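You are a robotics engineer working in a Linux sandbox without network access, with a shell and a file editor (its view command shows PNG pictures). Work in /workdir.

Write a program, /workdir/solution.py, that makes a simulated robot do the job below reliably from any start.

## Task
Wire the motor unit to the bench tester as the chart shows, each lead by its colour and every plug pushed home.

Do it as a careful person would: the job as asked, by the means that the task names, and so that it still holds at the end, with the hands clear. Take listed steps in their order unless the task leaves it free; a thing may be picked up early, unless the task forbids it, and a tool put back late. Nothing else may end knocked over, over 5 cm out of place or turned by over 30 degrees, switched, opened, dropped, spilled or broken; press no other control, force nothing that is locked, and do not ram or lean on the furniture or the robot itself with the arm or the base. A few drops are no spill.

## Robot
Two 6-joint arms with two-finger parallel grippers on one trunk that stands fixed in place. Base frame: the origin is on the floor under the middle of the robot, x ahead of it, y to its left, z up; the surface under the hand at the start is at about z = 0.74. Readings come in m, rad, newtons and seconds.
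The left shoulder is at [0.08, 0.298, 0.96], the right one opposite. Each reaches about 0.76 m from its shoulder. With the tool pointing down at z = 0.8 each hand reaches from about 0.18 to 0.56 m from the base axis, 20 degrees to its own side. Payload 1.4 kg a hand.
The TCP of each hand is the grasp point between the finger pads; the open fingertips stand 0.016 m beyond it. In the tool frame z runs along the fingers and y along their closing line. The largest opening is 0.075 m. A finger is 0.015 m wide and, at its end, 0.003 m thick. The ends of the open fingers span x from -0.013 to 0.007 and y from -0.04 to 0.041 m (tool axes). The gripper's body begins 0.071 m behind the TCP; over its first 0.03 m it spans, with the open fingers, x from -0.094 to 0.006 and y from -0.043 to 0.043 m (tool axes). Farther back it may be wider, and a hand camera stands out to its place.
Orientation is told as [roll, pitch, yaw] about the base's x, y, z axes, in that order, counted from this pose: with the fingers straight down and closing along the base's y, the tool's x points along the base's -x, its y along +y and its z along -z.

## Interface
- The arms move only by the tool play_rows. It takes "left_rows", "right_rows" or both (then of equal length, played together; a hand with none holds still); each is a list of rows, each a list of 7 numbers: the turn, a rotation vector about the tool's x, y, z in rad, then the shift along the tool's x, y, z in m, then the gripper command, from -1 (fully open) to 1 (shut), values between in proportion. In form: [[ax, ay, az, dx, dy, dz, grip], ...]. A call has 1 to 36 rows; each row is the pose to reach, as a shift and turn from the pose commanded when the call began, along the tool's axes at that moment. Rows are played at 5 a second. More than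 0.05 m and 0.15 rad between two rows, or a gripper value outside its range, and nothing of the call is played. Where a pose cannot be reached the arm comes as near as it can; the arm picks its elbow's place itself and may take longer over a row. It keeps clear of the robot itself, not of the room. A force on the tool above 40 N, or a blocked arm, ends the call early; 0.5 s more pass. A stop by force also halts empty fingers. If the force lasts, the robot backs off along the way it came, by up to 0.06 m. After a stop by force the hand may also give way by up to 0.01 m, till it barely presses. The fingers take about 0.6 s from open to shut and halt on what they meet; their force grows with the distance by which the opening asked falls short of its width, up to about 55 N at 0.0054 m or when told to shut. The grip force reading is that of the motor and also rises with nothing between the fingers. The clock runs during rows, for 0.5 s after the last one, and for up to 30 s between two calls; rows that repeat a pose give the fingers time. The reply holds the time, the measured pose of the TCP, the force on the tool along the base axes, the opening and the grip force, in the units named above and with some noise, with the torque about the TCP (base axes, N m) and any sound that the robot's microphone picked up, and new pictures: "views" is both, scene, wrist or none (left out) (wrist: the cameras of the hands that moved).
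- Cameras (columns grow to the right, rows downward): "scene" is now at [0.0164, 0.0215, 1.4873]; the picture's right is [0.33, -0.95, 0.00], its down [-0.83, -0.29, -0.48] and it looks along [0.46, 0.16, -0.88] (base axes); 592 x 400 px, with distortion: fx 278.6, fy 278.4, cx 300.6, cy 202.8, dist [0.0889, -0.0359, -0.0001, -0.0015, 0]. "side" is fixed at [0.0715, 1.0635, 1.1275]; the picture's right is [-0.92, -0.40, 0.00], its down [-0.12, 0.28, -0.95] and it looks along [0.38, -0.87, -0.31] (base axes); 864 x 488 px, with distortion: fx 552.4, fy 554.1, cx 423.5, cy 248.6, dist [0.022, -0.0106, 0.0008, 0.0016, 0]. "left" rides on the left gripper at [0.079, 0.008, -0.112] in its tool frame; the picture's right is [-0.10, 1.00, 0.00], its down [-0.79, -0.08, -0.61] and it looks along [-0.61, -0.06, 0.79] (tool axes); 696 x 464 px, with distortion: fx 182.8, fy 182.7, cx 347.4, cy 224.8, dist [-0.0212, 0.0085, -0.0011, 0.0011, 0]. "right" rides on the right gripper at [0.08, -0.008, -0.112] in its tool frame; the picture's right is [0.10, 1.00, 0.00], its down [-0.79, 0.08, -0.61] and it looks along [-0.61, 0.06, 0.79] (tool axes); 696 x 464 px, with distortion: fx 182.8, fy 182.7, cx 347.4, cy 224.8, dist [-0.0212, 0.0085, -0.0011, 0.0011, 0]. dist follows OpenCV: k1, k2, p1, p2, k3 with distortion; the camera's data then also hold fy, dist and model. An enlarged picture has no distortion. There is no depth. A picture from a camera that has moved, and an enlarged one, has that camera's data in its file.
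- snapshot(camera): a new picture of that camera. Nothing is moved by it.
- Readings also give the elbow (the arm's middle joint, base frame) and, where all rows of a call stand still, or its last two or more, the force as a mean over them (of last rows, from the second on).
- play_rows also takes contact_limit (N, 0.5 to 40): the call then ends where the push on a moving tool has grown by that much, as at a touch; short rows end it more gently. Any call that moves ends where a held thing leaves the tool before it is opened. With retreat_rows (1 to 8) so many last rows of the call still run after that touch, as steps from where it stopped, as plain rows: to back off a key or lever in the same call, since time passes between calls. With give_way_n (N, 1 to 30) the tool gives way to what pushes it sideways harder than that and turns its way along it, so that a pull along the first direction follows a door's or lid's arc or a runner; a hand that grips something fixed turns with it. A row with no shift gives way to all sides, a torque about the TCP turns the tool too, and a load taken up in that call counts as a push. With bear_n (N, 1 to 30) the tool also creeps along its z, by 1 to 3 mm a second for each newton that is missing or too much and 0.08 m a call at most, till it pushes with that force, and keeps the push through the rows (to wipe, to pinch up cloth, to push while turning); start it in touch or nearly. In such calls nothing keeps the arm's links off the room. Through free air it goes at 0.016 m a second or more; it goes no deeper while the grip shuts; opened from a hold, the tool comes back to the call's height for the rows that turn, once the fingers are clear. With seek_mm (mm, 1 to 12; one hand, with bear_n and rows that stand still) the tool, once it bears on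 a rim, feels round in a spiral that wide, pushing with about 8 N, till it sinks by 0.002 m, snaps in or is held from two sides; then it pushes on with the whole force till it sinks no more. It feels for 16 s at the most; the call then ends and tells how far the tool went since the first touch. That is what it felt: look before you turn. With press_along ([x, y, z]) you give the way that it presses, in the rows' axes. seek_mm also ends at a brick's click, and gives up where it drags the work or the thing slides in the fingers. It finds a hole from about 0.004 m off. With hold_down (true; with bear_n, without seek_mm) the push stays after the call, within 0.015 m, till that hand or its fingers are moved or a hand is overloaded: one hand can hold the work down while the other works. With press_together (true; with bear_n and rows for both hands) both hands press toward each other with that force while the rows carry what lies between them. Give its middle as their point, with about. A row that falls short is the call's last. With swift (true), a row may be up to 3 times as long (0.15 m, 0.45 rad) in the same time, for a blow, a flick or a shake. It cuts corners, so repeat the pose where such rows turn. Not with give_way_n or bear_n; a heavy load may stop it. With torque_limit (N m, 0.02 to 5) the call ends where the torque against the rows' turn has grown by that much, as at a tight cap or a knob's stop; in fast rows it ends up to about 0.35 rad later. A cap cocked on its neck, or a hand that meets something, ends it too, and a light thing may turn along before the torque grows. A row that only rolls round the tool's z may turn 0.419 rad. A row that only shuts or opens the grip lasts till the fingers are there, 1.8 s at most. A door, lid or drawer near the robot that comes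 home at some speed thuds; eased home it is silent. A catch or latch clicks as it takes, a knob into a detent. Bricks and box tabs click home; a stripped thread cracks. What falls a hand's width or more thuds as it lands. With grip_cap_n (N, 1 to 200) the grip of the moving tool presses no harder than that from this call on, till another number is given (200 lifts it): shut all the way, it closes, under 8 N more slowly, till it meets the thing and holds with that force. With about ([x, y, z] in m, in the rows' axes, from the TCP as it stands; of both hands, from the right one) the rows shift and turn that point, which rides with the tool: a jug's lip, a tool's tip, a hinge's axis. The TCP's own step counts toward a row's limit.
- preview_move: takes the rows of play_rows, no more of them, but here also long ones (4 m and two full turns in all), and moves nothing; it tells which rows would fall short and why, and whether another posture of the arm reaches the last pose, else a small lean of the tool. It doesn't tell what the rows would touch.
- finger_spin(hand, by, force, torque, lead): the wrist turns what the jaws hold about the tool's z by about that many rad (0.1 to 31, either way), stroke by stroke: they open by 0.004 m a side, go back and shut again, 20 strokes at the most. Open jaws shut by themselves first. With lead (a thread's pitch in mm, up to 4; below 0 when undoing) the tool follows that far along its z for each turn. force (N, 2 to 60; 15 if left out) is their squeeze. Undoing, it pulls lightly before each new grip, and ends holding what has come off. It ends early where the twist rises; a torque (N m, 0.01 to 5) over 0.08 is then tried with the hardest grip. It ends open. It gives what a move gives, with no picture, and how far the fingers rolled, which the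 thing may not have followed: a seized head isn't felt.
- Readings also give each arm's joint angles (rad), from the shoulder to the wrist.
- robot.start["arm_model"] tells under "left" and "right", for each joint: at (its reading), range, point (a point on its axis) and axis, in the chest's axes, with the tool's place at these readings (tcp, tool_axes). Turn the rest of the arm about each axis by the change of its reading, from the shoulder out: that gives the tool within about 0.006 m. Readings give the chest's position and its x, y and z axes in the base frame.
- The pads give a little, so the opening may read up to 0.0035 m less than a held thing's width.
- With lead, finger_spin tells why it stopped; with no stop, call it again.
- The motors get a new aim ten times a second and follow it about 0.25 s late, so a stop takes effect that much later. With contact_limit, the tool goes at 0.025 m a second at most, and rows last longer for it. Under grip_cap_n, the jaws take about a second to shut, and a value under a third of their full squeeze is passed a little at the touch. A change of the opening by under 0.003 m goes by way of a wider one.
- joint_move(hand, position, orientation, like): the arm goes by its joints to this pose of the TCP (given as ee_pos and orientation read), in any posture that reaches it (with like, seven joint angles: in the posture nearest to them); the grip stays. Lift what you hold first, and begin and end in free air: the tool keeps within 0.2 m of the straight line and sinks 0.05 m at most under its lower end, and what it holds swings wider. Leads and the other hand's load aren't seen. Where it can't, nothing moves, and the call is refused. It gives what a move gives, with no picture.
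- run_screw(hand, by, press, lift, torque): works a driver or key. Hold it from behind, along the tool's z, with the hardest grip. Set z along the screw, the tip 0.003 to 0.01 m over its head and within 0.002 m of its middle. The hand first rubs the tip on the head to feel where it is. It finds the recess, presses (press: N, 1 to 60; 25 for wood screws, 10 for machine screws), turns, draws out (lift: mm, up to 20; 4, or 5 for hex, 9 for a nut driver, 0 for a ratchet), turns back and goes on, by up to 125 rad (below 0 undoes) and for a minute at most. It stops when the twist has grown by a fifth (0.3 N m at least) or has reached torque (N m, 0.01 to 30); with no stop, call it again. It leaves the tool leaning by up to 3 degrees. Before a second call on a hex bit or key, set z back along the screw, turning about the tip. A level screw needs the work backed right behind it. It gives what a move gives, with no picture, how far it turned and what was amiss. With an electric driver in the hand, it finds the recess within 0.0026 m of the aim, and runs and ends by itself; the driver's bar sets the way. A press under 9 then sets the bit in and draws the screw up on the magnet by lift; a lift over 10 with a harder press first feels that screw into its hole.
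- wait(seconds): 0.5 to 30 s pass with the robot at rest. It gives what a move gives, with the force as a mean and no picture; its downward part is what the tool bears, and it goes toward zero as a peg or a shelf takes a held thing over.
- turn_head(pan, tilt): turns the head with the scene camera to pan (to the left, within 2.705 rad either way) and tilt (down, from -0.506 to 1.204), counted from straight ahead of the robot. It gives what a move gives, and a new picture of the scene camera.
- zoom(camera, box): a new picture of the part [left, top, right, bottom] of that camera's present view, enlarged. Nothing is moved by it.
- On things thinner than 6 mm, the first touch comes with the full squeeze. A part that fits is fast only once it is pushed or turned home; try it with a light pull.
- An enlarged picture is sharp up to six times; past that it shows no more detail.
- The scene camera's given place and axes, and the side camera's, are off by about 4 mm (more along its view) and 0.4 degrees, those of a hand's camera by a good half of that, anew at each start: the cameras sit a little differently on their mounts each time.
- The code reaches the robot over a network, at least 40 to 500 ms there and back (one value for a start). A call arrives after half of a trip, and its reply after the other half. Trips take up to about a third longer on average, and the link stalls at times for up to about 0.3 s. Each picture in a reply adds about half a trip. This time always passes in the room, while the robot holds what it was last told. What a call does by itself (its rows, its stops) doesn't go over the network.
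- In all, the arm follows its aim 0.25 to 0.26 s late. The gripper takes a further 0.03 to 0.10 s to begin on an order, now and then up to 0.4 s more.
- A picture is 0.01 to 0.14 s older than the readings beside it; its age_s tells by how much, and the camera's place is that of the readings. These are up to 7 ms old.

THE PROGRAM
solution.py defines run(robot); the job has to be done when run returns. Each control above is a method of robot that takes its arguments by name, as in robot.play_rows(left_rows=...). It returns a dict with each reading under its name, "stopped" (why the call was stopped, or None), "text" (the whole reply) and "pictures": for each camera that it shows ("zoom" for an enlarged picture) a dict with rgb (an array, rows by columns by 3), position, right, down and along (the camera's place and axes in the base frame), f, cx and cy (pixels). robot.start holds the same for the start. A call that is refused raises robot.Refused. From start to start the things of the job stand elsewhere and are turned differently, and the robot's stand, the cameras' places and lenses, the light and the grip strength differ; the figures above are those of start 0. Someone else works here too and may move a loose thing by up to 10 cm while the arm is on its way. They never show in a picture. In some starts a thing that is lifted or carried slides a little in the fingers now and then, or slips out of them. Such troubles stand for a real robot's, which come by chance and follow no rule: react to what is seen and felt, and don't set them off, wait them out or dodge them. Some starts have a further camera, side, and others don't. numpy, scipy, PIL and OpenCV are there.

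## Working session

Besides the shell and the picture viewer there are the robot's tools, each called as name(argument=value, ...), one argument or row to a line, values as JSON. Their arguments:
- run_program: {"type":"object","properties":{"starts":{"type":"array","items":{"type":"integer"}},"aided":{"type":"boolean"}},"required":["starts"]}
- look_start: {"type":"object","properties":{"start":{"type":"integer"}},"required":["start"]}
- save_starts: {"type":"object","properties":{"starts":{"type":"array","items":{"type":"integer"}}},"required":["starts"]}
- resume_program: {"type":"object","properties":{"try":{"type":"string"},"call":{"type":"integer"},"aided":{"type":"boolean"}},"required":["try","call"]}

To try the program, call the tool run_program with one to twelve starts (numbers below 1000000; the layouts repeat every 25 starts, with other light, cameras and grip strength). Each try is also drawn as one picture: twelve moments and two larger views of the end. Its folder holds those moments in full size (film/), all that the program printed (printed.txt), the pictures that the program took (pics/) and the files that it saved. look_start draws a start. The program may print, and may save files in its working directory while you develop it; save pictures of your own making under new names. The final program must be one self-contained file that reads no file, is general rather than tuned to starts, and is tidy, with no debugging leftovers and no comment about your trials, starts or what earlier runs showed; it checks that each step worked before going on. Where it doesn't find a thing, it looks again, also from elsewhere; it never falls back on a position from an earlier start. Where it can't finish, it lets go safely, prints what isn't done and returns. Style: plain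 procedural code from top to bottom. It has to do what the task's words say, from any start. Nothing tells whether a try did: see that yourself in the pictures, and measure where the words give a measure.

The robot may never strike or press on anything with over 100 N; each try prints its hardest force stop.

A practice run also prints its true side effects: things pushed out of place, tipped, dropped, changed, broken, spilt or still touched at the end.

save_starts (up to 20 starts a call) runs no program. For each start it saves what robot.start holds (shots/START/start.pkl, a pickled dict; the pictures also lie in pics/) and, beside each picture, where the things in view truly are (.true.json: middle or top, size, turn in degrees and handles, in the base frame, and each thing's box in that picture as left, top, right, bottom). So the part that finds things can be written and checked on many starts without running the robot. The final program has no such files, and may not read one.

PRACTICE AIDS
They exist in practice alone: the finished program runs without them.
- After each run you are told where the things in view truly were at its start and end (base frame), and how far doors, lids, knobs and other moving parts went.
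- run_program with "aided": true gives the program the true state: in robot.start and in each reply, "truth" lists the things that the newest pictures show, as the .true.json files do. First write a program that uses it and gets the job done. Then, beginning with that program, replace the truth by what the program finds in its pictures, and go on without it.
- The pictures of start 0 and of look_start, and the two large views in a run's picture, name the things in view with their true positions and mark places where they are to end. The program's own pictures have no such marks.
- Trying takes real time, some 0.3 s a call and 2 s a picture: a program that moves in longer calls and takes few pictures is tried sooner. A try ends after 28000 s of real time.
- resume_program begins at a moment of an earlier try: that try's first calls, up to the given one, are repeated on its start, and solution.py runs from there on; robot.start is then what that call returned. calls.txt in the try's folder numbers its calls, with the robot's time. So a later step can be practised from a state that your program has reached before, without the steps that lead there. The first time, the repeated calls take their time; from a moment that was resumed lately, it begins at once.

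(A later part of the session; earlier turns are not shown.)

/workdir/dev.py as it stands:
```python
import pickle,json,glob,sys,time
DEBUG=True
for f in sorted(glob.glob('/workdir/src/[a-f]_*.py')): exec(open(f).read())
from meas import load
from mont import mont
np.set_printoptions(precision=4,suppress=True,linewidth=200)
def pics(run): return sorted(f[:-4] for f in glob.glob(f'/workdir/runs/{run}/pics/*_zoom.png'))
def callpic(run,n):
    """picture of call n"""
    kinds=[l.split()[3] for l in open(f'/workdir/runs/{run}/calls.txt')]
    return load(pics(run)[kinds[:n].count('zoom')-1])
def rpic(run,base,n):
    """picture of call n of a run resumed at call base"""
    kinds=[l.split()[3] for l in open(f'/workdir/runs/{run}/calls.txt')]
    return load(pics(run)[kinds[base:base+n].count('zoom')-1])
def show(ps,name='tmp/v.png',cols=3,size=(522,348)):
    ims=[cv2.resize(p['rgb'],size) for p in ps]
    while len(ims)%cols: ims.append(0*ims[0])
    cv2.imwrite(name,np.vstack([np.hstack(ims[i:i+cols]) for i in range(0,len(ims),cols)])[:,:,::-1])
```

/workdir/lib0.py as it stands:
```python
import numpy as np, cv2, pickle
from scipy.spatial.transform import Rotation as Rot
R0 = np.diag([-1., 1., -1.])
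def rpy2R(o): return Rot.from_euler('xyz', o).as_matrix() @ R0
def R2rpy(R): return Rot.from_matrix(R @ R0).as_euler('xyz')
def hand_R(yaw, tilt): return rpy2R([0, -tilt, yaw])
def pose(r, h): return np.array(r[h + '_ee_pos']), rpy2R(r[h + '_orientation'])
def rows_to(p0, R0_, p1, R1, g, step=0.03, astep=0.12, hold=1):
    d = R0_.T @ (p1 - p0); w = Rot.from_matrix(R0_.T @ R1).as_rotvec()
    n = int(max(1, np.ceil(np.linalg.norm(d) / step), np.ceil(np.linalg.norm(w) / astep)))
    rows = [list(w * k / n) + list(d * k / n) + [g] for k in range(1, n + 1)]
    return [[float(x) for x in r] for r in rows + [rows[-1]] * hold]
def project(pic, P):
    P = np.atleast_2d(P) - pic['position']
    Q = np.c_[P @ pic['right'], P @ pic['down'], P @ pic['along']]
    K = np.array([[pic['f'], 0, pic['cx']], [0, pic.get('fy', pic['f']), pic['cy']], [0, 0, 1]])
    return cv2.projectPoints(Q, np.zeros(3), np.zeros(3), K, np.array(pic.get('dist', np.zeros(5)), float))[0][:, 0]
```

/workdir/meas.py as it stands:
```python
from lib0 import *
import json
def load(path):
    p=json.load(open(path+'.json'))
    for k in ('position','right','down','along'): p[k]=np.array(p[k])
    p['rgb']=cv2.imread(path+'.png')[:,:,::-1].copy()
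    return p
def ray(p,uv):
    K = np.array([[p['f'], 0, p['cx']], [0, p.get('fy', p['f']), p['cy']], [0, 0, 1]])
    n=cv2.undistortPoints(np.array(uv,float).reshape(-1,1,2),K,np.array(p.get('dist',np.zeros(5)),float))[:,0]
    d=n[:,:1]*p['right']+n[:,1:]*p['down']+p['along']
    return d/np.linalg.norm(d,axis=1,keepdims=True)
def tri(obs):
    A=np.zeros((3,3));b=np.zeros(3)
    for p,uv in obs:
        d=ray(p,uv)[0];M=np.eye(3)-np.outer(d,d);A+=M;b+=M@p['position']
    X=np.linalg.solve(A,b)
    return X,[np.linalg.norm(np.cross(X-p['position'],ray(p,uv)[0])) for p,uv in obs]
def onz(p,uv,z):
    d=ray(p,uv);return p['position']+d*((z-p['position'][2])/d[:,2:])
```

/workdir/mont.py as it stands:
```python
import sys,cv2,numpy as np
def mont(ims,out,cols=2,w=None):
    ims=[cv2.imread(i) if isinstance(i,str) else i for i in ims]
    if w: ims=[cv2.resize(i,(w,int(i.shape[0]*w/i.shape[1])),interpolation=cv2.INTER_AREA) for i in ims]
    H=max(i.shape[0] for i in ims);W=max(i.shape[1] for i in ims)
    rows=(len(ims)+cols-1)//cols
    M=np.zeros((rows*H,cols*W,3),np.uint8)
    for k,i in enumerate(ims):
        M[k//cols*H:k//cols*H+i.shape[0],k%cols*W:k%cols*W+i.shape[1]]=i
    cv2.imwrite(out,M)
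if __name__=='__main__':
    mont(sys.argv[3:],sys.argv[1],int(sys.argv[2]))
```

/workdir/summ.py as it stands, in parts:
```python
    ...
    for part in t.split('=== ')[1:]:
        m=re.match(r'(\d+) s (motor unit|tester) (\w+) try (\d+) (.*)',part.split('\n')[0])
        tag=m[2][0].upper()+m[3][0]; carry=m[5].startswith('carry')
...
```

run_program(
  starts=[7021,7000,5021,7014],
)

```text
start 7021: the program ran to its end; ended at 461 s after 276 calls; force stops 0; side effects: none; picture: runs/047_start7021/film.png
truly, at the start (base frame, m): red lead middle [0.391, 0.287, 0.743]; red plug middle [0.479, 0.648, 0.747], turned -36.0 degrees; red plug middle [0.353, -0.081, 0.747], turned -161.0 degrees; blue lead middle [0.246, 0.169, 0.743]; blue plug middle [0.273, 0.543, 0.747], turned -28.0 degrees; blue plug middle [0.277, -0.204, 0.747], turned -152.0 degrees; yellow lead middle [0.402, 0.152, 0.743]; yellow plug middle [0.397, 0.525, 0.747], turned -23.0 degrees; yellow plug middle [0.457, -0.216, 0.747], turned -147.0 degrees; green lead middle [0.317, 0.205, 0.743]; green plug middle [0.33, 0.579, 0.747], turned -26.0 degrees; green plug middle [0.363, -0.166, 0.747], turned -150.0 degrees
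truly, at the end (base frame, m): red lead middle [0.342, 0.255, 0.753]; red plug middle [0.451, 0.533, 0.782], turned -92.0 degrees; red plug middle [0.452, -0.044, 0.782], turned -90.0 degrees; blue lead middle [0.294, 0.24, 0.754]; blue plug middle [0.451, 0.484, 0.781], turned -91.0 degrees; blue plug middle [0.452, 0.052, 0.782], turned -90.0 degrees; yellow lead middle [0.339, 0.155, 0.753]; yellow plug middle [0.452, 0.436, 0.782], turned -90.0 degrees; yellow plug middle [0.452, -0.092, 0.782], turned -90.0 degrees; green lead middle [0.275, 0.201, 0.753]; green plug middle [0.452, 0.388, 0.782], turned -90.0 degrees; green plug middle [0.452, 0.004, 0.782], turned -90.0 degrees; outlet guard middle [0.305, 0.82, 0.77], turned -90.0 degrees
All four leads are wired as the chart shows.

start 7000: the program ran to its end; ended at 1639 s after 881 calls; force stops 0; side effects: none; picture: runs/047_start7000/film.png
truly, at the start (base frame, m): red lead middle [0.404, 0.22, 0.743]; red plug middle [0.433, 0.593, 0.747], turned -28.0 degrees; red plug middle [0.433, -0.153, 0.747], turned -152.0 degrees; blue lead middle [0.304, 0.255, 0.743]; blue plug middle [0.341, 0.627, 0.747], turned -29.0 degrees; blue plug middle [0.325, -0.119, 0.747], turned -152.0 degrees; yellow lead middle [0.45, 0.22, 0.743]; yellow plug middle [0.479, 0.593, 0.747], turned -28.0 degrees; yellow plug middle [0.479, -0.153, 0.747], turned -152.0 degrees; green lead middle [0.324, 0.19, 0.743]; green plug middle [0.372, 0.562, 0.747], turned -31.0 degrees; green plug middle [0.336, -0.184, 0.747], turned -155.0 degrees; outlet guard middle [0.355, 0.82, 0.77], turned -90.0 degrees
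truly, at the end (base frame, m): red lead middle [0.384, 0.242, 0.758]; red plug middle [0.502, 0.532, 0.782], turned -89.0 degrees; red plug middle [0.502, -0.044, 0.782], turned -91.0 degrees; blue lead middle [0.336, 0.243, 0.754]; blue plug middle [0.501, 0.483, 0.782], turned -88.0 degrees; blue plug middle [0.502, 0.052, 0.782], turned -90.0 degrees; yellow lead middle [0.371, 0.184, 0.754]; yellow plug middle [0.502, 0.436, 0.782], turned -91.0 degrees; yellow plug middle [0.502, -0.092, 0.782], turned -90.0 degrees; green lead middle [0.325, 0.196, 0.754]; green plug middle [0.501, 0.388, 0.783], turned -89.0 degrees; green plug middle [0.502, 0.004, 0.782], turned -90.0 degrees; outlet guard middle [0.355, 0.82, 0.77], turned -90.0 degrees
All four leads are wired as the chart shows.

start 5021: the program ran to its end; ended at 466 s after 311 calls; force stops 0; side effects: none; picture: runs/047_start5021/film.png
truly, at the start (base frame, m): red lead middle [0.391, 0.287, 0.743]; red plug middle [0.479, 0.648, 0.747], turned -36.0 degrees; red plug middle [0.353, -0.081, 0.747], turned -161.0 degrees; blue lead middle [0.246, 0.169, 0.743]; blue plug middle [0.273, 0.543, 0.747], turned -28.0 degrees; blue plug middle [0.277, -0.204, 0.747], turned -152.0 degrees; yellow lead middle [0.402, 0.152, 0.743]; yellow plug middle [0.397, 0.525, 0.747], turned -23.0 degrees; yellow plug middle [0.457, -0.216, 0.747], turned -147.0 degrees; green lead middle [0.317, 0.205, 0.743]; green plug middle [0.33, 0.579, 0.747], turned -26.0 degrees; green plug middle [0.363, -0.166, 0.747], turned -150.0 degrees
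truly, at the end (base frame, m): red lead middle [0.342, 0.257, 0.752]; red plug middle [0.451, 0.532, 0.781], turned -92.0 degrees; red plug middle [0.452, -0.044, 0.782], turned -89.0 degrees; blue lead middle [0.295, 0.237, 0.754]; blue plug middle [0.451, 0.484, 0.781], turned -91.0 degrees; blue plug middle [0.451, 0.052, 0.782], turned -88.0 degrees; yellow lead middle [0.339, 0.155, 0.754]; yellow plug middle [0.451, 0.436, 0.783], turned -89.0 degrees; yellow plug middle [0.452, -0.092, 0.782], turned -91.0 degrees; green lead middle [0.275, 0.2, 0.754]; green plug middle [0.451, 0.388, 0.783], turned -89.0 degrees; green plug middle [0.452, 0.004, 0.783], turned -89.0 degrees; outlet guard middle [0.305, 0.82, 0.77], turned -90.0 degrees
All four leads are wired as the chart shows.

start 7014: the program ran to its end; ended at 504 s after 286 calls; force stops 0; side effects: none; picture: runs/047_start7014/film.png
truly, at the start (base frame, m): red lead middle [0.354, 0.22, 0.743]; red plug middle [0.383, 0.593, 0.747], turned -28.0 degrees; red plug middle [0.383, -0.153, 0.747], turned -152.0 degrees; blue lead middle [0.224, 0.238, 0.743]; blue plug middle [0.249, 0.612, 0.747], turned -27.0 degrees; blue plug middle [0.257, -0.135, 0.747], turned -151.0 degrees; yellow lead middle [0.4, 0.22, 0.743]; yellow plug middle [0.429, 0.593, 0.747], turned -28.0 degrees; yellow plug middle [0.429, -0.153, 0.747], turned -152.0 degrees; green lead middle [0.296, 0.231, 0.743]; green plug middle [0.331, 0.604, 0.747], turned -29.0 degrees; green plug middle [0.32, -0.143, 0.747], turned -153.0 degrees; outlet guard middle [0.305, 0.82, 0.77], turned -90.0 degrees; new impeller middle [0.43, 0.79, 0.752], turned -80.0 degrees
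truly, at the end (base frame, m): red lead middle [0.338, 0.237, 0.753]; red plug middle [0.452, 0.532, 0.782], turned -91.0 degrees; red plug middle [0.452, -0.044, 0.782], turned -91.0 degrees; blue lead middle [0.293, 0.239, 0.754]; blue plug middle [0.452, 0.484, 0.782], turned -90.0 degrees; blue plug middle [0.452, 0.052, 0.782], turned -90.0 degrees; yellow lead middle [0.329, 0.168, 0.753]; yellow plug middle [0.452, 0.436, 0.782], turned -91.0 degrees; yellow plug middle [0.452, -0.092, 0.782], turned -89.0 degrees; green lead middle [0.281, 0.223, 0.753]; green plug middle [0.452, 0.388, 0.782], turned -91.0 degrees; green plug middle [0.452, 0.004, 0.782], turned -90.0 degrees; outlet guard middle [0.305, 0.82, 0.77], turned -90.0 degrees
All four leads are wired as the chart shows.
```

```bash
cd /workdir; python3 summ.py 047; for s in 7021 7000 5021 7014; do echo $s; paste <(grep -o 'RELAX.*' runs/047_start$s/log.txt); grep -o 'check.*' runs/047_start$s/log.txt | tail -8 | awk '{printf "%s ", $0}' | sed 's/check //g; s/motor unit/m/g; s/tester/t/g; s/home//g'; echo; done
```

```text
047_start5021 <Mb 8s Fz11 rehover> <Tb 39s CLEAR> Mb6 Tb8 <Mg 144s Fz12> Mg6 Tg6(202s fit0.57) Mr6 My8(293s MISS stopped*1 room*4 NOSNAP fit0.59) My6 Tr5 Ty5 | min -0.6 OK
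047_start7000 <Tb 28s aside> Tb8 Mb6(85s fit0.54) <Tg 134s w0.0307 stopped*1> <Tg 159s stopped*1> Tg1(177s room*1 NOSNAP) <Tg 198s w0.0307 stopped*1> <Tg 222s CLEAR Fz10> Mg23(238s MISS MISS MISS MISS stopped*1 room*14 NOSNAP fit0.5) Mg10(371s MISS stopped*1 room*6 NOSNAP fit0.51) Mg15(443s MISS MISS MISS room*11 NOSNAP fit0.49) Mg2(535s room*2 NOSNAP fit0.51) My8(586s fit0.53) Mr7(642s fit0.5) Tr6 <Ty 729s CLEAR> Ty6 Mg20(828s MISS MISS MISS MISS room*11 NOSNAP fit0.46) Mg18(950s MISS MISS MISS MISS room*13 NOSNAP fit0.48) Mg18(1063s MISS MISS MISS MISS pop*1 NOSNAP fit0.4 face24) <Mg 1168s aside> Mg4(1183s MISS NOSNAP fit0.35) Tg6 Mg18(1288s MISS MISS MISS MISS room*10 NOSNAP fit0.48) Mg22(1402s MISS MISS MISS MISS stopped*1 room*15 NOSNAP fit0.41) Mg8(1533s fit0.53) Mr9(1592s fit0.48) | min -0.8 OK
047_start7014 <Tb 31s CLEAR> Mb6 Tb7 Mg7 Tg6 My7 Mr6 Tr7 <Ty 417s CLEAR> Ty7 | min 0.2 OK
047_start7021 <Mb 8s rehover> <Tb 47s CLEAR> Mb6 Tb6 Mg6 Tg6 Mr7 My6 Tr6 Ty5 | min -0.3 OK
7021
RELAX m blue 10.6 10.5 read [15.3, 10.7] F [-25.3, 1.7]
RELAX t blue 11.5 11.5 read [16.1, 11.5] F [-18.1, -0.0]
RELAX m green 9.8 9.9 read [14.3, 10.4] F [-21.0, -3.8]
RELAX t green 12.0 11.8 read [15.8, 11.5] F [-19.2, 0.0]
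RELAX m red 10.8 11.2 read [15.3, 11.0] F [-14.2, 4.0]
RELAX m yellow 10.4 10.4 read [15.1, 10.4] F [-17.0, 2.8]
RELAX t red 10.9 10.9 read [14.8, 11.3] F [-16.7, 2.8]
RELAX t yellow 11.1 11.1 read [15.2, 10.6] F [-17.9, 1.4]
m green  [0.4 0.1 0. ] 0.88 m yellow  [0.4 0.1 0. ] 0.88 m blue  [-0.3 -0.4  0. ] 0.83 m red  [-0.2  0.4  0. ] 0.85 t blue  [ 0.6 -0.2  0. ] 0.86 t green  [ 0.7 -0.1  0. ] 0.87 t red  [ 0.6 -0.1  0. ] 0.88 t yellow  [ 0.6 -0.2  0. ] 0.87 
7000
RELAX t blue 12.8 12.5 read [17.2, 11.6] F [-16.4, 1.5]
RELAX m blue 7.3 7.6 read [13.7, 9.9] F [-12.6, 6.1]
RELAX m yellow 8.7 8.4 read [15.9, 10.0] F [-19.4, 3.9]
RELAX m red 9.4 9.4 read [16.8, 10.2] F [-21.1, 3.9]
RELAX t red 10.8 10.6 read [14.5, 10.8] F [-19.4, -1.4]
RELAX t yellow 11.0 11.1 read [15.0, 11.2] F [-23.0, 2.8]
RELAX t green 13.0 13.0 read [17.4, 12.3] F [-15.4, 10.7]
RELAX m green 7.7 7.7 read [12.0, 7.9] F [-11.6, 2.1]
RELAX m red 9.8 9.8 read [18.3, 10.6] F [-12.6, 1.8]
m green  [0.2 0.6 0. ] 0.84 m yellow  [ 0.1 -0.1  0. ] 0.73 m blue  [-0.8 -1.2 -0. ] 0.79 m red  [0.5 0.1 0. ] 0.89 t blue  [ 0.2 -0.2  0. ] 0.86 t green  [ 0.3 -0.1  0. ] 0.87 t red  [0.3 0.2 0. ] 0.86 t yellow  [0.4 0.  0. ] 0.85 
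5021
RELAX m blue 10.2 10.0 read [14.8, 10.0] F [-21.4, 0.2]
RELAX t blue 14.2 14.0 read [19.5, 12.6] F [-9.9, 5.8]
RELAX m green 10.4 10.2 read [15.0, 10.4] F [-17.8, 7.1]
RELAX t green 13.3 13.2 read [16.8, 11.8] F [-6.8, 1.4]
RELAX m red 14.4 14.5 read [19.3, 13.5] F [-19.8, 4.4]
RELAX m yellow 10.7 10.8 read [14.8, 11.2] F [-14.8, 1.6]
RELAX t red 11.9 12.0 read [15.9, 11.2] F [-19.1, 3.8]
RELAX t yellow 13.6 13.6 read [17.5, 13.3] F [-14.9, 5.9]
m green  [0.5 0.3 0. ] 0.9 m yellow  [0.6 0.3 0. ] 0.83 m blue  [-0.3 -0.7  0. ] 0.87 m red  [-0.6 -0.7 -0. ] 0.86 t blue  [ 0.3 -0.3  0. ] 0.86 t green  [ 0.7 -0.1  0. ] 0.92 t red  [0.6 0.2 0. ] 0.87 t yellow  [0.6 0.4 0. ] 0.87 
7014
RELAX m blue 10.5 10.5 read [14.9, 11.3] F [-17.6, -0.7]
RELAX t blue 9.7 9.6 read [14.6, 9.6] F [-17.2, 1.9]
RELAX m green 11.4 11.4 read [15.7, 10.4] F [-23.1, 8.1]
RELAX t green 11.4 11.8 read [15.9, 10.9] F [-17.2, 6.0]
RELAX m yellow 10.0 9.9 read [14.6, 10.0] F [-19.5, -1.5]
RELAX m red 7.8 7.9 read [12.5, 8.6] F [-17.7, 0.7]
RELAX t red 10.7 10.6 read [14.6, 10.5] F [-12.9, 1.4]
RELAX t yellow 9.3 9.1 read [13.2, 8.8] F [-17.7, 1.4]
m green  [0.2 0.  0. ] 0.89 m yellow  [ 0.2 -0.1  0. ] 0.87 m blue  [ 0.5 -0.   0. ] 0.86 m red  [0.4 0.1 0. ] 0.89 t blue  [ 0.5 -0.2  0. ] 0.88 t green  [ 0.4 -0.2  0. ] 0.85 t red  [ 0.3 -0.1  0. ] 0.85 t yellow  [ 0.5 -0.4  0. ] 0.84 
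```

```bash
cd /workdir; awk '/=== 238 s/,/=== 443 s/' runs/047_start7000/log.txt | cut -c1-170 | grep -v 'face' | head -130
```

```text
=== 238 s motor unit green try 1 carry
      held [ 0.5 -3.3 13.1] [-47.5   1.1] fit 0.53 F [-3.4, 0.6, 2.0]
    tip [-28.    1.1  -1.4] [1.4 1.7]
      held [ 0.2 -3.3 12.6] [-48.3   1.8] fit 0.51 F [-4.5, -0.5, 0.3]
    tip [-10.2   1.4   2.5] [0.9 0.8]
      held [ 0.3 -3.6 12.3] [-49.4   2. ] fit 0.53 F [-3.9, -0.6, 1.3]
    tip [-2.7  1.   1.7] [0.2 0.9]
    room 0.00346810000479958
      held [ 0.3 -2.9 12.3] [-49.4   2.2] fit 0.54 F [-4.1, -0.7, 1.1]
    tip [-3.4 -0.5  1.4] [-0.   0.1]
    room 0.003270736791378346
      held [ 0.5 -2.8 11.8] [-49.3   2.3] fit 0.56 F [-9.2, 1.3, 8.8]
    tip [4.6 1.3 1.9] [ 0.3 -1. ]
      held [ 0.5 -3.2 12. ] [-50.    2.2] fit 0.53 F [-25.8, -3.2, 10.6]
    tip [6.9 1.2 2.1] [ 0.5 -0.5]
    push [ 8.2 -2.1  8.3]
      held [ 0.4 -2.9 12.1] [-49.9   2.3] fit 0.56 F [-26.4, -1.9, 1.4]
    tip [6.8 1.2 2. ] [ 0.5 -0.7]
    push [ 6.4 -3.2  8.9]
      held [ 0.3 -2.9 11.9] [-49.6   2.2] fit 0.54 F [-13.0, 1.2, 2.4]
    tip [6.8 1.1 1.8] [ 0.4 -1. ]
    push [17.7 -1.7 10.4]
  ! 155 play_rows stopped in row 14 (left hand): the arm was blocked (hand on something outside); the commanded pose is now the measured one
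    MISS  [1.2, 1.4, -1.3]
    lesson [ 4.7 -0.5 -0.8]
      held [ 0.4 -3.2 11.8] [-50.3   2.1] fit 0.54 F [5.4, 0.9, -4.4]
    tip [-5.4  1.7  3.2] [-0.  3.]
    room 0.0023333654623933883
      held [ 0.5 -2.9 11.8] [-50.    2.2] fit 0.51 F [-4.6, -1.0, 1.3]
    tip [-5.3 -4.6  3.2] [-1.1 -0.4]
    room 0.002501218012368088
      held [ 0.6 -2.8 11.8] [-49.6   2.1] fit 0.52 F [-4.8, -1.6, 1.3]
    tip [-5.5 -2.6 -2.4] [-0.2 -0.6]
    room 0.002739203169795783
      held [ 0.5 -3.2 11.8] [-49.5   2. ] fit 0.54 F [-5.6, -1.5, 2.0]
    tip [-5.2 -1.2 -1.9] [ 0.  -0.7]
    room 0.002936879325831742
      held [ 0.4 -3.  12.1] [-49.7   1.9] fit 0.54 F [-6.9, -2.3, 2.6]
    tip [-4.8  0.9 -0.6] [ 0.3 -0.8]
    room 0.003041957635537246
      held [ 0.5 -3.1 11.8] [-49.9   1.8] fit 0.54 F [-16.0, -1.2, 2.0]
    tip [-5.   1.2 -6.8] [ 0.6 -3.6]
    MISS  [-16.0, -1.2, 2.0]
    lesson [ 1.3 -0.7  0.1]
      held [ 0.4 -3.  12.1] [-49.9   1.8] fit 0.51 F [3.6, 0.4, -2.0]
    tip [-3.5  1.5 -1.7] [0.4 0.6]
    room 0.0029899214087565342
      held [ 0.2 -3.2 11.9] [-50.1   1.8] fit 0.54 F [-5.2, -2.0, 1.7]
    tip [-1.5  1.9  2.1] [-0.2  0.6]
    room 0.002858254248483328
      held [ 0.4 -3.3 12. ] [-49.9   1.9] fit 0.53 F [-2.8, 0.0, 1.8]
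    tip [-2.5  0.6  2.7] [-0.2  0.4]
    room 0.00279147978281912
      held [ 0.5 -3.3 11.9] [-49.8   1.9] fit 0.53 F [-4.6, 0.4, 0.5]
    tip [-2.9  0.4  0.4] [ 0.1 -0.5]
    room 0.002772522867831329
      held [ 0.4 -3.1 12.1] [-49.6   1.9] fit 0.52 F [-14.1, -1.6, 6.4]
    tip [-0.5  1.4 -0.6] [ 0.6 -2.5]
    MISS  [-14.1, -1.6, 6.4]
    lesson [ 0.9 -1.5  0.5]
      held [ 0.5 -2.8 11.9] [-50.1   1.8] fit 0.51 F [4.4, 0.9, -2.8]
    tip [-14.2  -1.4  -5.2] [ 0.2 -0.6]
    room 0.0026129886227020454
      held [ 0.3 -3.2 11.7] [-50.5   1.7] fit 0.51 F [-4.2, -2.2, 0.8]
    tip [-1.7  2.   5.1] [-0.1  0.8]
    room 0.002419139732338931
      held [ 0.5 -3.2 11.9] [-50.4   1.6] fit 0.5 F [-4.1, -1.0, 1.0]
    tip [-2.3  0.2  0.3] [-0.4  0.2]
    room 0.002509917460784063
      held [ 0.7 -3.  11.9] [-50.4   1.6] fit 0.53 F [-14.0, -1.9, 5.3]
    tip [-0.5  1.9 -0.4] [-0.2 -2.2]
    MISS  [-14.0, -1.9, 5.3]
    lesson [ 0.6 -1.5  0.8]
  #197 found motor unit green [0.3915 0.5558 0.7474] 61.0 clutter 0.0
=== 356 s motor unit green try 2  left [0.3915 0.5558 0.7474]
  grasp is left [0.    0.75  0.    0.001 0.   ]
  #201   hover [ 2.3 20.6  5. ] 0.0
  #204   tips [0. 0. 0.] [0. 0. 0.] 
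  grasp [  1.3   4.6 -18.2] [61.7  2.3] fit 0.81 F [-1.3, -1.1, 1.4]
  #206   grasp [-1.1 -0.3  0.2] [61.6  2.3] fit 0.72 F [-2.2, -1.9, 1.7]
  width 0.0125 55.2 [-2.2, -1.7, 2.3] 
=== 371 s motor unit green try 2 carry
      held [ 1.8 -3.4 10.7] [-48.5   1.4] fit 0.53 F [-4.3, -0.4, 2.2]
    tip [-15.2  -5.5   3.1] [0.9 4.3]
    room 0.0023346199489481696
      held [ 1.4 -3.2 10.2] [-49.1   1.7] fit 0.51 F [-2.6, -0.3, 0.4]
    tip [-2.  -0.8  3.1] [0.4 1.3]
    room 0.0016062311134982014
      held [ 1.3 -3.3 10.3] [-48.8   1.9] fit 0.51 F [-5.9, -0.3, 1.7]
    tip [-2.6  1.   0.5] [ 0.3 -0.6]
    room 0.0018419858154853687
      held [ 1.5 -3.2 10.2] [-48.7   1.9] fit 0.51 F [-7.1, 1.4, 5.1]
    tip [3.8 2.6 0.9] [ 0.6 -1.7]
      held [ 1.7 -3.1 10.4] [-48.8   1.9] fit 0.51 F [-21.2, -0.6, 2.6]
    tip [4.1 2.6 1.1] [ 0.6 -1.7]
    push [13.4 -0.4  1.4]
      held [ 1.7 -3.1 10.2] [-48.9   1.9] fit 0.54 F [-23.5, -2.5, 2.1]
    tip [4.3 2.6 1.1] [ 0.7 -1.8]
    push [15.3 -2.3  2.1]
      held [ 1.8 -3.3 10.2] [-49.1   1.8] fit 0.52 F [-19.0, 0.7, 1.5]
    tip [4.1 2.6 1.3] [ 0.9 -1.5]
    push [23.2 -1.6  2.4]
  ! 222 play_rows stopped in row 8 (left hand): the arm was blocked (hand on something outside); the commanded pose is now the measured one
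    MISS  [1.5, 0.9, -1.5]
    lesson [ 3.4 -1.5  0.3]
      held [ 1.8 -3.1 10.4] [-49.2   1.8] fit 0.54 F [4.7, 1.0, -3.8]
    tip [-13.4   0.8  -2.4] [0.2 0.1]
    room 0.0013579747322579193
      held [ 1.5 -3.1 10.4] [-49.1   1.9] fit 0.54 F [-4.0, -1.1, 1.6]
    tip [-4.2  0.6  2.6] [-0.1 -0.2]
    room 0.0015240700397652755
      held [ 1.9 -2.9 10.2] [-49.4   1.8] fit 0.53 F [-2.3, -0.4, 1.0]
    tip [-3.3  0.8  1.6] [0.  0.3]
    room 0.0009958478265510982
  #236 found motor unit green [0.3927 0.5543 0.7474] 61.0 clutter 0.0
=== 427 s motor unit green try 3  left [0.3927 0.5543 0.7474]
  grasp is left [0.    0.75  0.    0.001 0.   ]
  #240   hover [ 2.  20.3  5.2] 0.0
  #243   tips [0. 0. 0.] [0. 0. 0.] 
  grasp [  0.2   4.  -18.3] [61.2  2.4] fit 0.8 F [-3.9, -1.8, 3.1]
  #245   grasp [-0.5  1.2 -0.7] [61.2  2.4] fit 0.74 F [-2.7, -1.8, 1.9]
  width 0.0128 54.9 [-2.1, -0.9, 0.7] 
=== 443 s motor unit green try 3 carry
```

```bash
cd /workdir; grep 'carry\|lesson\|home h\|MISS\|pop' runs/047_start7000/log.txt | cut -c1-100; grep 'tips' runs/047_start7000/log.txt | head -12 | cut -c1-120; awk '/=== 1533 s/,/=== 1592 s/' runs/047_start7000/log.txt | cut -c1-170 | head -50
```

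```text
=== 46 s tester blue try 1 carry
    home heard: snap [-5.5, 8.9, -1.8]
=== 85 s motor unit blue try 1 carry
    home heard: snap [-20.5, -3.9, 0.8]
=== 177 s tester green try 2 carry
=== 238 s motor unit green try 1 carry
    MISS  [1.2, 1.4, -1.3]
    lesson [ 4.7 -0.5 -0.8]
    MISS  [-16.0, -1.2, 2.0]
    lesson [ 1.3 -0.7  0.1]
    MISS  [-14.1, -1.6, 6.4]
    lesson [ 0.9 -1.5  0.5]
    MISS  [-14.0, -1.9, 5.3]
    lesson [ 0.6 -1.5  0.8]
=== 371 s motor unit green try 2 carry
    MISS  [1.5, 0.9, -1.5]
    lesson [ 3.4 -1.5  0.3]
=== 443 s motor unit green try 3 carry
    MISS  [-11.7, 0.3, 8.7]
    lesson [ 4.7 -1.5 -0.1]
    MISS  [-14.1, -0.5, 3.2]
    lesson [ 1.1 -1.5  0.9]
    MISS  [-13.9, -0.4, 4.8]
    lesson [ 3.3 -1.5  0.6]
=== 535 s motor unit green try 4 carry
=== 586 s motor unit yellow try 1 carry
    home heard: snap [-12.1, -1.1, -7.1]
=== 642 s motor unit red try 1 carry
    home heard: snap [-13.8, -2.5, -7.4]
=== 697 s tester red try 1 carry
    home heard: snap [-22.5, -4.8, 3.4]
=== 779 s tester yellow try 2 carry
    home heard: snap [-13.7, 1.3, 3.1]
=== 828 s motor unit green try 5 carry
    MISS  [-10.1, -1.4, 4.6]
    lesson [ 0.8 -1.5  1.5]
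    MISS  [-12.7, -1.4, 4.3]
    lesson [ 0.  -1.3  1.5]
    MISS  [-16.6, 1.8, 0.7]
    lesson [ 4.5 -1.5  1.2]
    MISS  [-9.6, -0.8, 4.2]
    lesson [ 0.9 -1.3  1.5]
=== 950 s motor unit green try 6 carry
    MISS  [-6.4, 2.0, 3.8]
    lesson [ 3.  -1.5  1.2]
    MISS  [-14.7, -0.4, 7.5]
    lesson [ 1.8 -1.5  1.5]
    MISS  [-11.0, -0.8, 5.0]
    lesson [ 3.3 -1.5  1.2]
    MISS  [-11.3, -0.3, 8.9]
    lesson [ 1.6 -1.5  1.4]
=== 1063 s motor unit green try 7 carry
  ! 582 play_rows heard: pop
    MISS  [-11.3, -1.9, 1.4]
    lesson [ 3.3 -1.5  1.5]
    MISS  [-13.3, -1.0, 3.0]
    lesson [ 3.7 -1.5  1.5]
    MISS  [-8.0, -0.6, 1.8]
    lesson [ 3.9 -1.5  1.5]
    MISS  [-8.0, 1.3, -0.1]
    lesson [ 4.5 -1.5  1.5]
=== 1183 s motor unit green try 8 carry
    MISS  [-13.8, -0.4, 5.4]
    lesson [ 3.8 -1.5  1.5]
=== 1238 s tester green try 5 carry
    home heard: snap [-14.9, -3.0, -2.3]
=== 1288 s motor unit green try 9 carry
    MISS  [-17.4, -1.7, 5.1]
    lesson [ 1.2 -1.4  1.5]
    MISS  [-10.8, -0.2, 3.3]
    lesson [ 0.3 -1.1  1.5]
    MISS  [-4.8, 0.9, 4.7]
    lesson [ 2.6 -1.5  1.1]
    MISS  [-9.7, 1.5, 7.6]
    lesson [ 1.1 -1.5  1.5]
=== 1402 s motor unit green try 10 carry
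    MISS  [-11.1, -1.4, 7.9]
    lesson [ 3.2 -1.5  1.2]
    MISS  [-10.3, -1.2, 2.0]
    lesson [ 0.7 -1.4  1.5]
    MISS  [-9.1, -0.1, 2.9]
    lesson [ 0.2 -1.3  1.5]
    MISS  [3.6, 1.2, -5.0]
=== 1533 s motor unit green try 11 carry
    home heard: snap [-22.5, -3.9, -2.6]
=== 1592 s motor unit red try 2 carry
    home heard: snap [-21.0, -3.9, -9.5]
  #20   tips [0. 0. 0.] [0. 0. 0.] 
  #32   tips [-1.5 -3.9 -0.3] [-1.5 -3.5  1.9] aside
  #79   tips [0. 0. 0.] [0. 0. 0.] 
  #90   tips [ 0.1 -0.5 -0.3] [-1.8 -3.6  2.4] 
  #103   tips [-0.2  0.4  0.2] [-1.5 -3.5  2. ] 
  #122   tips [ 0.5 -0.6 -0.7] [-1.9 -3.4  3. ] 
  #135   tips [0.  0.3 0.2] [-1.8 -3.3  2.7] 
  #204   tips [0. 0. 0.] [0. 0. 0.] 
  #243   tips [0. 0. 0.] [0. 0. 0.] 
  #293   tips [0. 0. 0.] [0. 0. 0.] 
  #320   tips [0. 0. 0.] [0. 0. 0.] 
  #351   tips [0. 0. 0.] [0. 0. 0.] 
=== 1533 s motor unit green try 11 carry
  #828       face 56 of 61 224
      held [-0.2 -3.4 14.3] [-47.2  -0.1] fit 0.58 F [-2.8, -0.6, 2.3]
    tip [-10.4  -6.1   5.4] [-0.9  3.4]
  #830       face 52 of 57 224
      held [-0.  -3.7 15. ] [-46.6   0.7] fit 0.58 F [-4.4, -1.3, 1.5]
    tip [-8.9 -1.8  3.2] [0.3 0.1]
  #832       face 48 of 54 224
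      held [-0.  -3.1 13.8] [-47.7   1.1] fit 0.54 F [-3.1, -0.7, -0.7]
    tip [-3.2  1.8  0.8] [0.9 1.1]
  #834       face 50 of 55 224
      held [-0.2 -3.2 13.2] [-48.9   1.3] fit 0.54 F [-3.9, 0.1, 0.6]
    tip [-3.6  2.6  2. ] [0.3 1.2]
  #836       face 45 of 50 224
      held [ 0.1 -3.2 13.2] [-49.3   1.5] fit 0.53 F [-3.5, -0.3, 0.5]
    tip [-3.6 -0.2 -0.7] [0.1 0.2]
  #838       face 44 of 48 224
      held [ 0.  -3.2 13. ] [-50.1   1.5] fit 0.54 F [-8.9, 0.1, 2.7]
    tip [3.6 2.3 0.4] [ 0.9 -0.3]
  ! 839 play_rows heard: snap
    home heard: snap [-22.5, -3.9, -2.6]
    seated 0.2 [-15.1, -1.6, -1.2]
  #841       face 42 of 45 224
      held [ 0.1 -3.4 12.8] [-50.5   1.4] fit 0.54 F [-15.1, -1.6, -1.2]
    tip [7.7 2.2 0.7] [1.  0.2]
  #843       face 42 of 45 224
      held [ 0.3 -3.3 12.8] [-50.4   1.5] fit 0.54 F [-1.5, 0.6, 5.5]
    tip [7.7 2.2 0.6] [0.9 0.4]
    RELAX m green 7.7 7.7 read [12.0, 7.9] F [-11.6, 2.1]
  #847 found motor unit red [0.4488 0.562  0.7475] 42.0 clutter 0.0
=== 1577 s motor unit red try 2  left [0.4488 0.562  0.7475]
  gaps [50. 46. 42. 39. 37. 33. 25. 17. 13.]
  grasp is left [0.    0.75  0.    0.001 0.   ]
  #851   hover [ 3.6 14.6  8.4] 0.0
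  #854   tips [0. 0. 0.] [0. 0. 0.] 
  grasp [ -1.    3.3 -20.7] [41.2  2.5] fit 0.81 F [-1.3, -0.3, 1.4]
  #856   grasp [-0.8 -0.2 -0.4] [41.2  2.5] fit 0.76 F [-2.9, -1.2, 2.4]
  width 0.0133 54.8 [0.5, 0.2, 2.2] 
=== 1592 s motor unit red try 2 carry
```

```bash
cd /workdir; grep -n '#15[0-9]\|#21[0-9]\|#22[0-2]' runs/047_start7000/log.txt | cut -c1-80; python3 - <<'E'
exec(open('dev.py').read())
r='047_start7000'
show([callpic(r,n) for n in (204,206,217,843)],cols=2,size=(696,464))
E
```

```text
138:  #150       face 57 of 63 224
142:  #152       face 56 of 62 224
146:  #154       face 56 of 62 224
153:  #158       face 61 of 70 224
229:  #211       face 57 of 65 224
233:  #213       face 59 of 66 224
237:  #215       face 58 of 64 224
240:  #217       face 58 of 64 224
244:  #219       face 58 of 64 224
248:  #221       face 56 of 62 224
```

View /workdir/tmp/v.png

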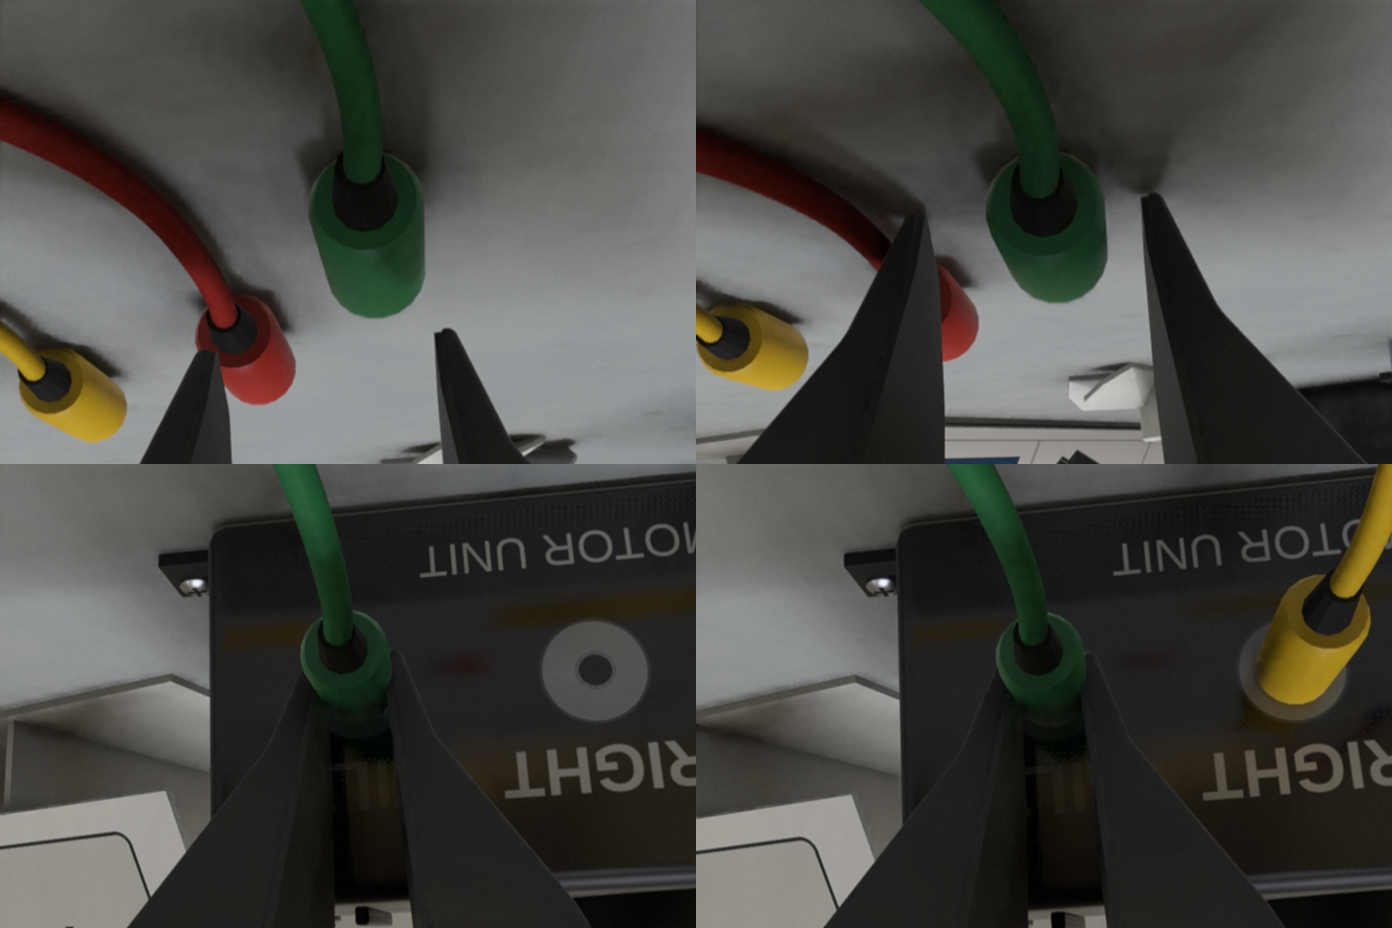

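save_starts(
  starts=[7000,5021,7021],
)

```text
shots/7000: start.pkl, pics/000_scene.true.json, pics/000_right.true.json, pics/000_left.true.json, pics/000_side.true.json
shots/5021: start.pkl, pics/000_scene.true.json, pics/000_right.true.json, pics/000_left.true.json, pics/000_side.true.json
shots/7021: start.pkl, pics/000_scene.true.json, pics/000_right.true.json, pics/000_left.true.json, pics/000_side.true.json
```

```bash
cd /workdir; cat meas.py | head -30; for r in runs/0{38,39,40,42,47}_*; do echo -n "$(basename $r) "; awk '/grasp is/{h=$3} /tips/{z=($0 ~ /tips \[0\. 0\. 0\.\]/)?"0":"+"; s[h]=s[h] z} END{print "L",s["left"],"R",s["right"]}' $r/log.txt; done
```

```text
from lib0 import *
import json
def load(path):
    p=json.load(open(path+'.json'))
    for k in ('position','right','down','along'): p[k]=np.array(p[k])
    p['rgb']=cv2.imread(path+'.png')[:,:,::-1].copy()
    return p
def ray(p,uv):
    K = np.array([[p['f'], 0, p['cx']], [0, p.get('fy', p['f']), p['cy']], [0, 0, 1]])
    n=cv2.undistortPoints(np.array(uv,float).reshape(-1,1,2),K,np.array(p.get('dist',np.zeros(5)),float))[:,0]
    d=n[:,:1]*p['right']+n[:,1:]*p['down']+p['along']
    return d/np.linalg.norm(d,axis=1,keepdims=True)
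def tri(obs):
    A=np.zeros((3,3));b=np.zeros(3)
    for p,uv in obs:
        d=ray(p,uv)[0];M=np.eye(3)-np.outer(d,d);A+=M;b+=M@p['position']
    X=np.linalg.solve(A,b)
    return X,[np.linalg.norm(np.cross(X-p['position'],ray(p,uv)[0])) for p,uv in obs]
def onz(p,uv,z):
    d=ray(p,uv);return p['position']+d*((z-p['position'][2])/d[:,2:])
038_start1016 L  R +
039_start1005 L ++++ R 0+++0
039_start1016 L ++++ R 0+++0
039_start1041 L ++++ R 0+++0
039_start1042 L ++++00 R +++00
039_start1066 L ++++ R 0++++0
039_start1067 L +++0000++ R ++0+0
039_start1091 L ++++ R 0++++0
039_start1141 L ++++ R 0+++0
039_start1142 L ++++0+ R +++++
039_start1143 L ++++ R ++++0
039_start2013 L ++++ R +++0
039_start2019 L ++++++++ R ++++0
040_start3000 L +0++ R +0++0
040_start3001 L ++0+ R 0+00
040_start3002 L ++++ R +0+++0
040_start3003 L ++++ R 0+++0
040_start3004 L ++++ R +00++
040_start3005 L ++++ R ++++++
040_start3006 L ++++ R +++++0
040_start3007 L ++++ R +++++
040_start3008 L ++++ R +0+++0
040_start3016 L ++++ R 0+++0
040_start3017 L +++0+ R ++++++
040_start3018 L ++++ R ++++0
042_start5014 L ++++++++ R +++++0
042_start5019 L +++++ R +++++
042_start5021 L +++00 R ++++0
047_start5021 L +++00 R ++++0
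047_start7000 L 000000000000000 R +++++++00
047_start7014 L ++++ R +0+++0
047_start7021 L +++0 R +0++0
```

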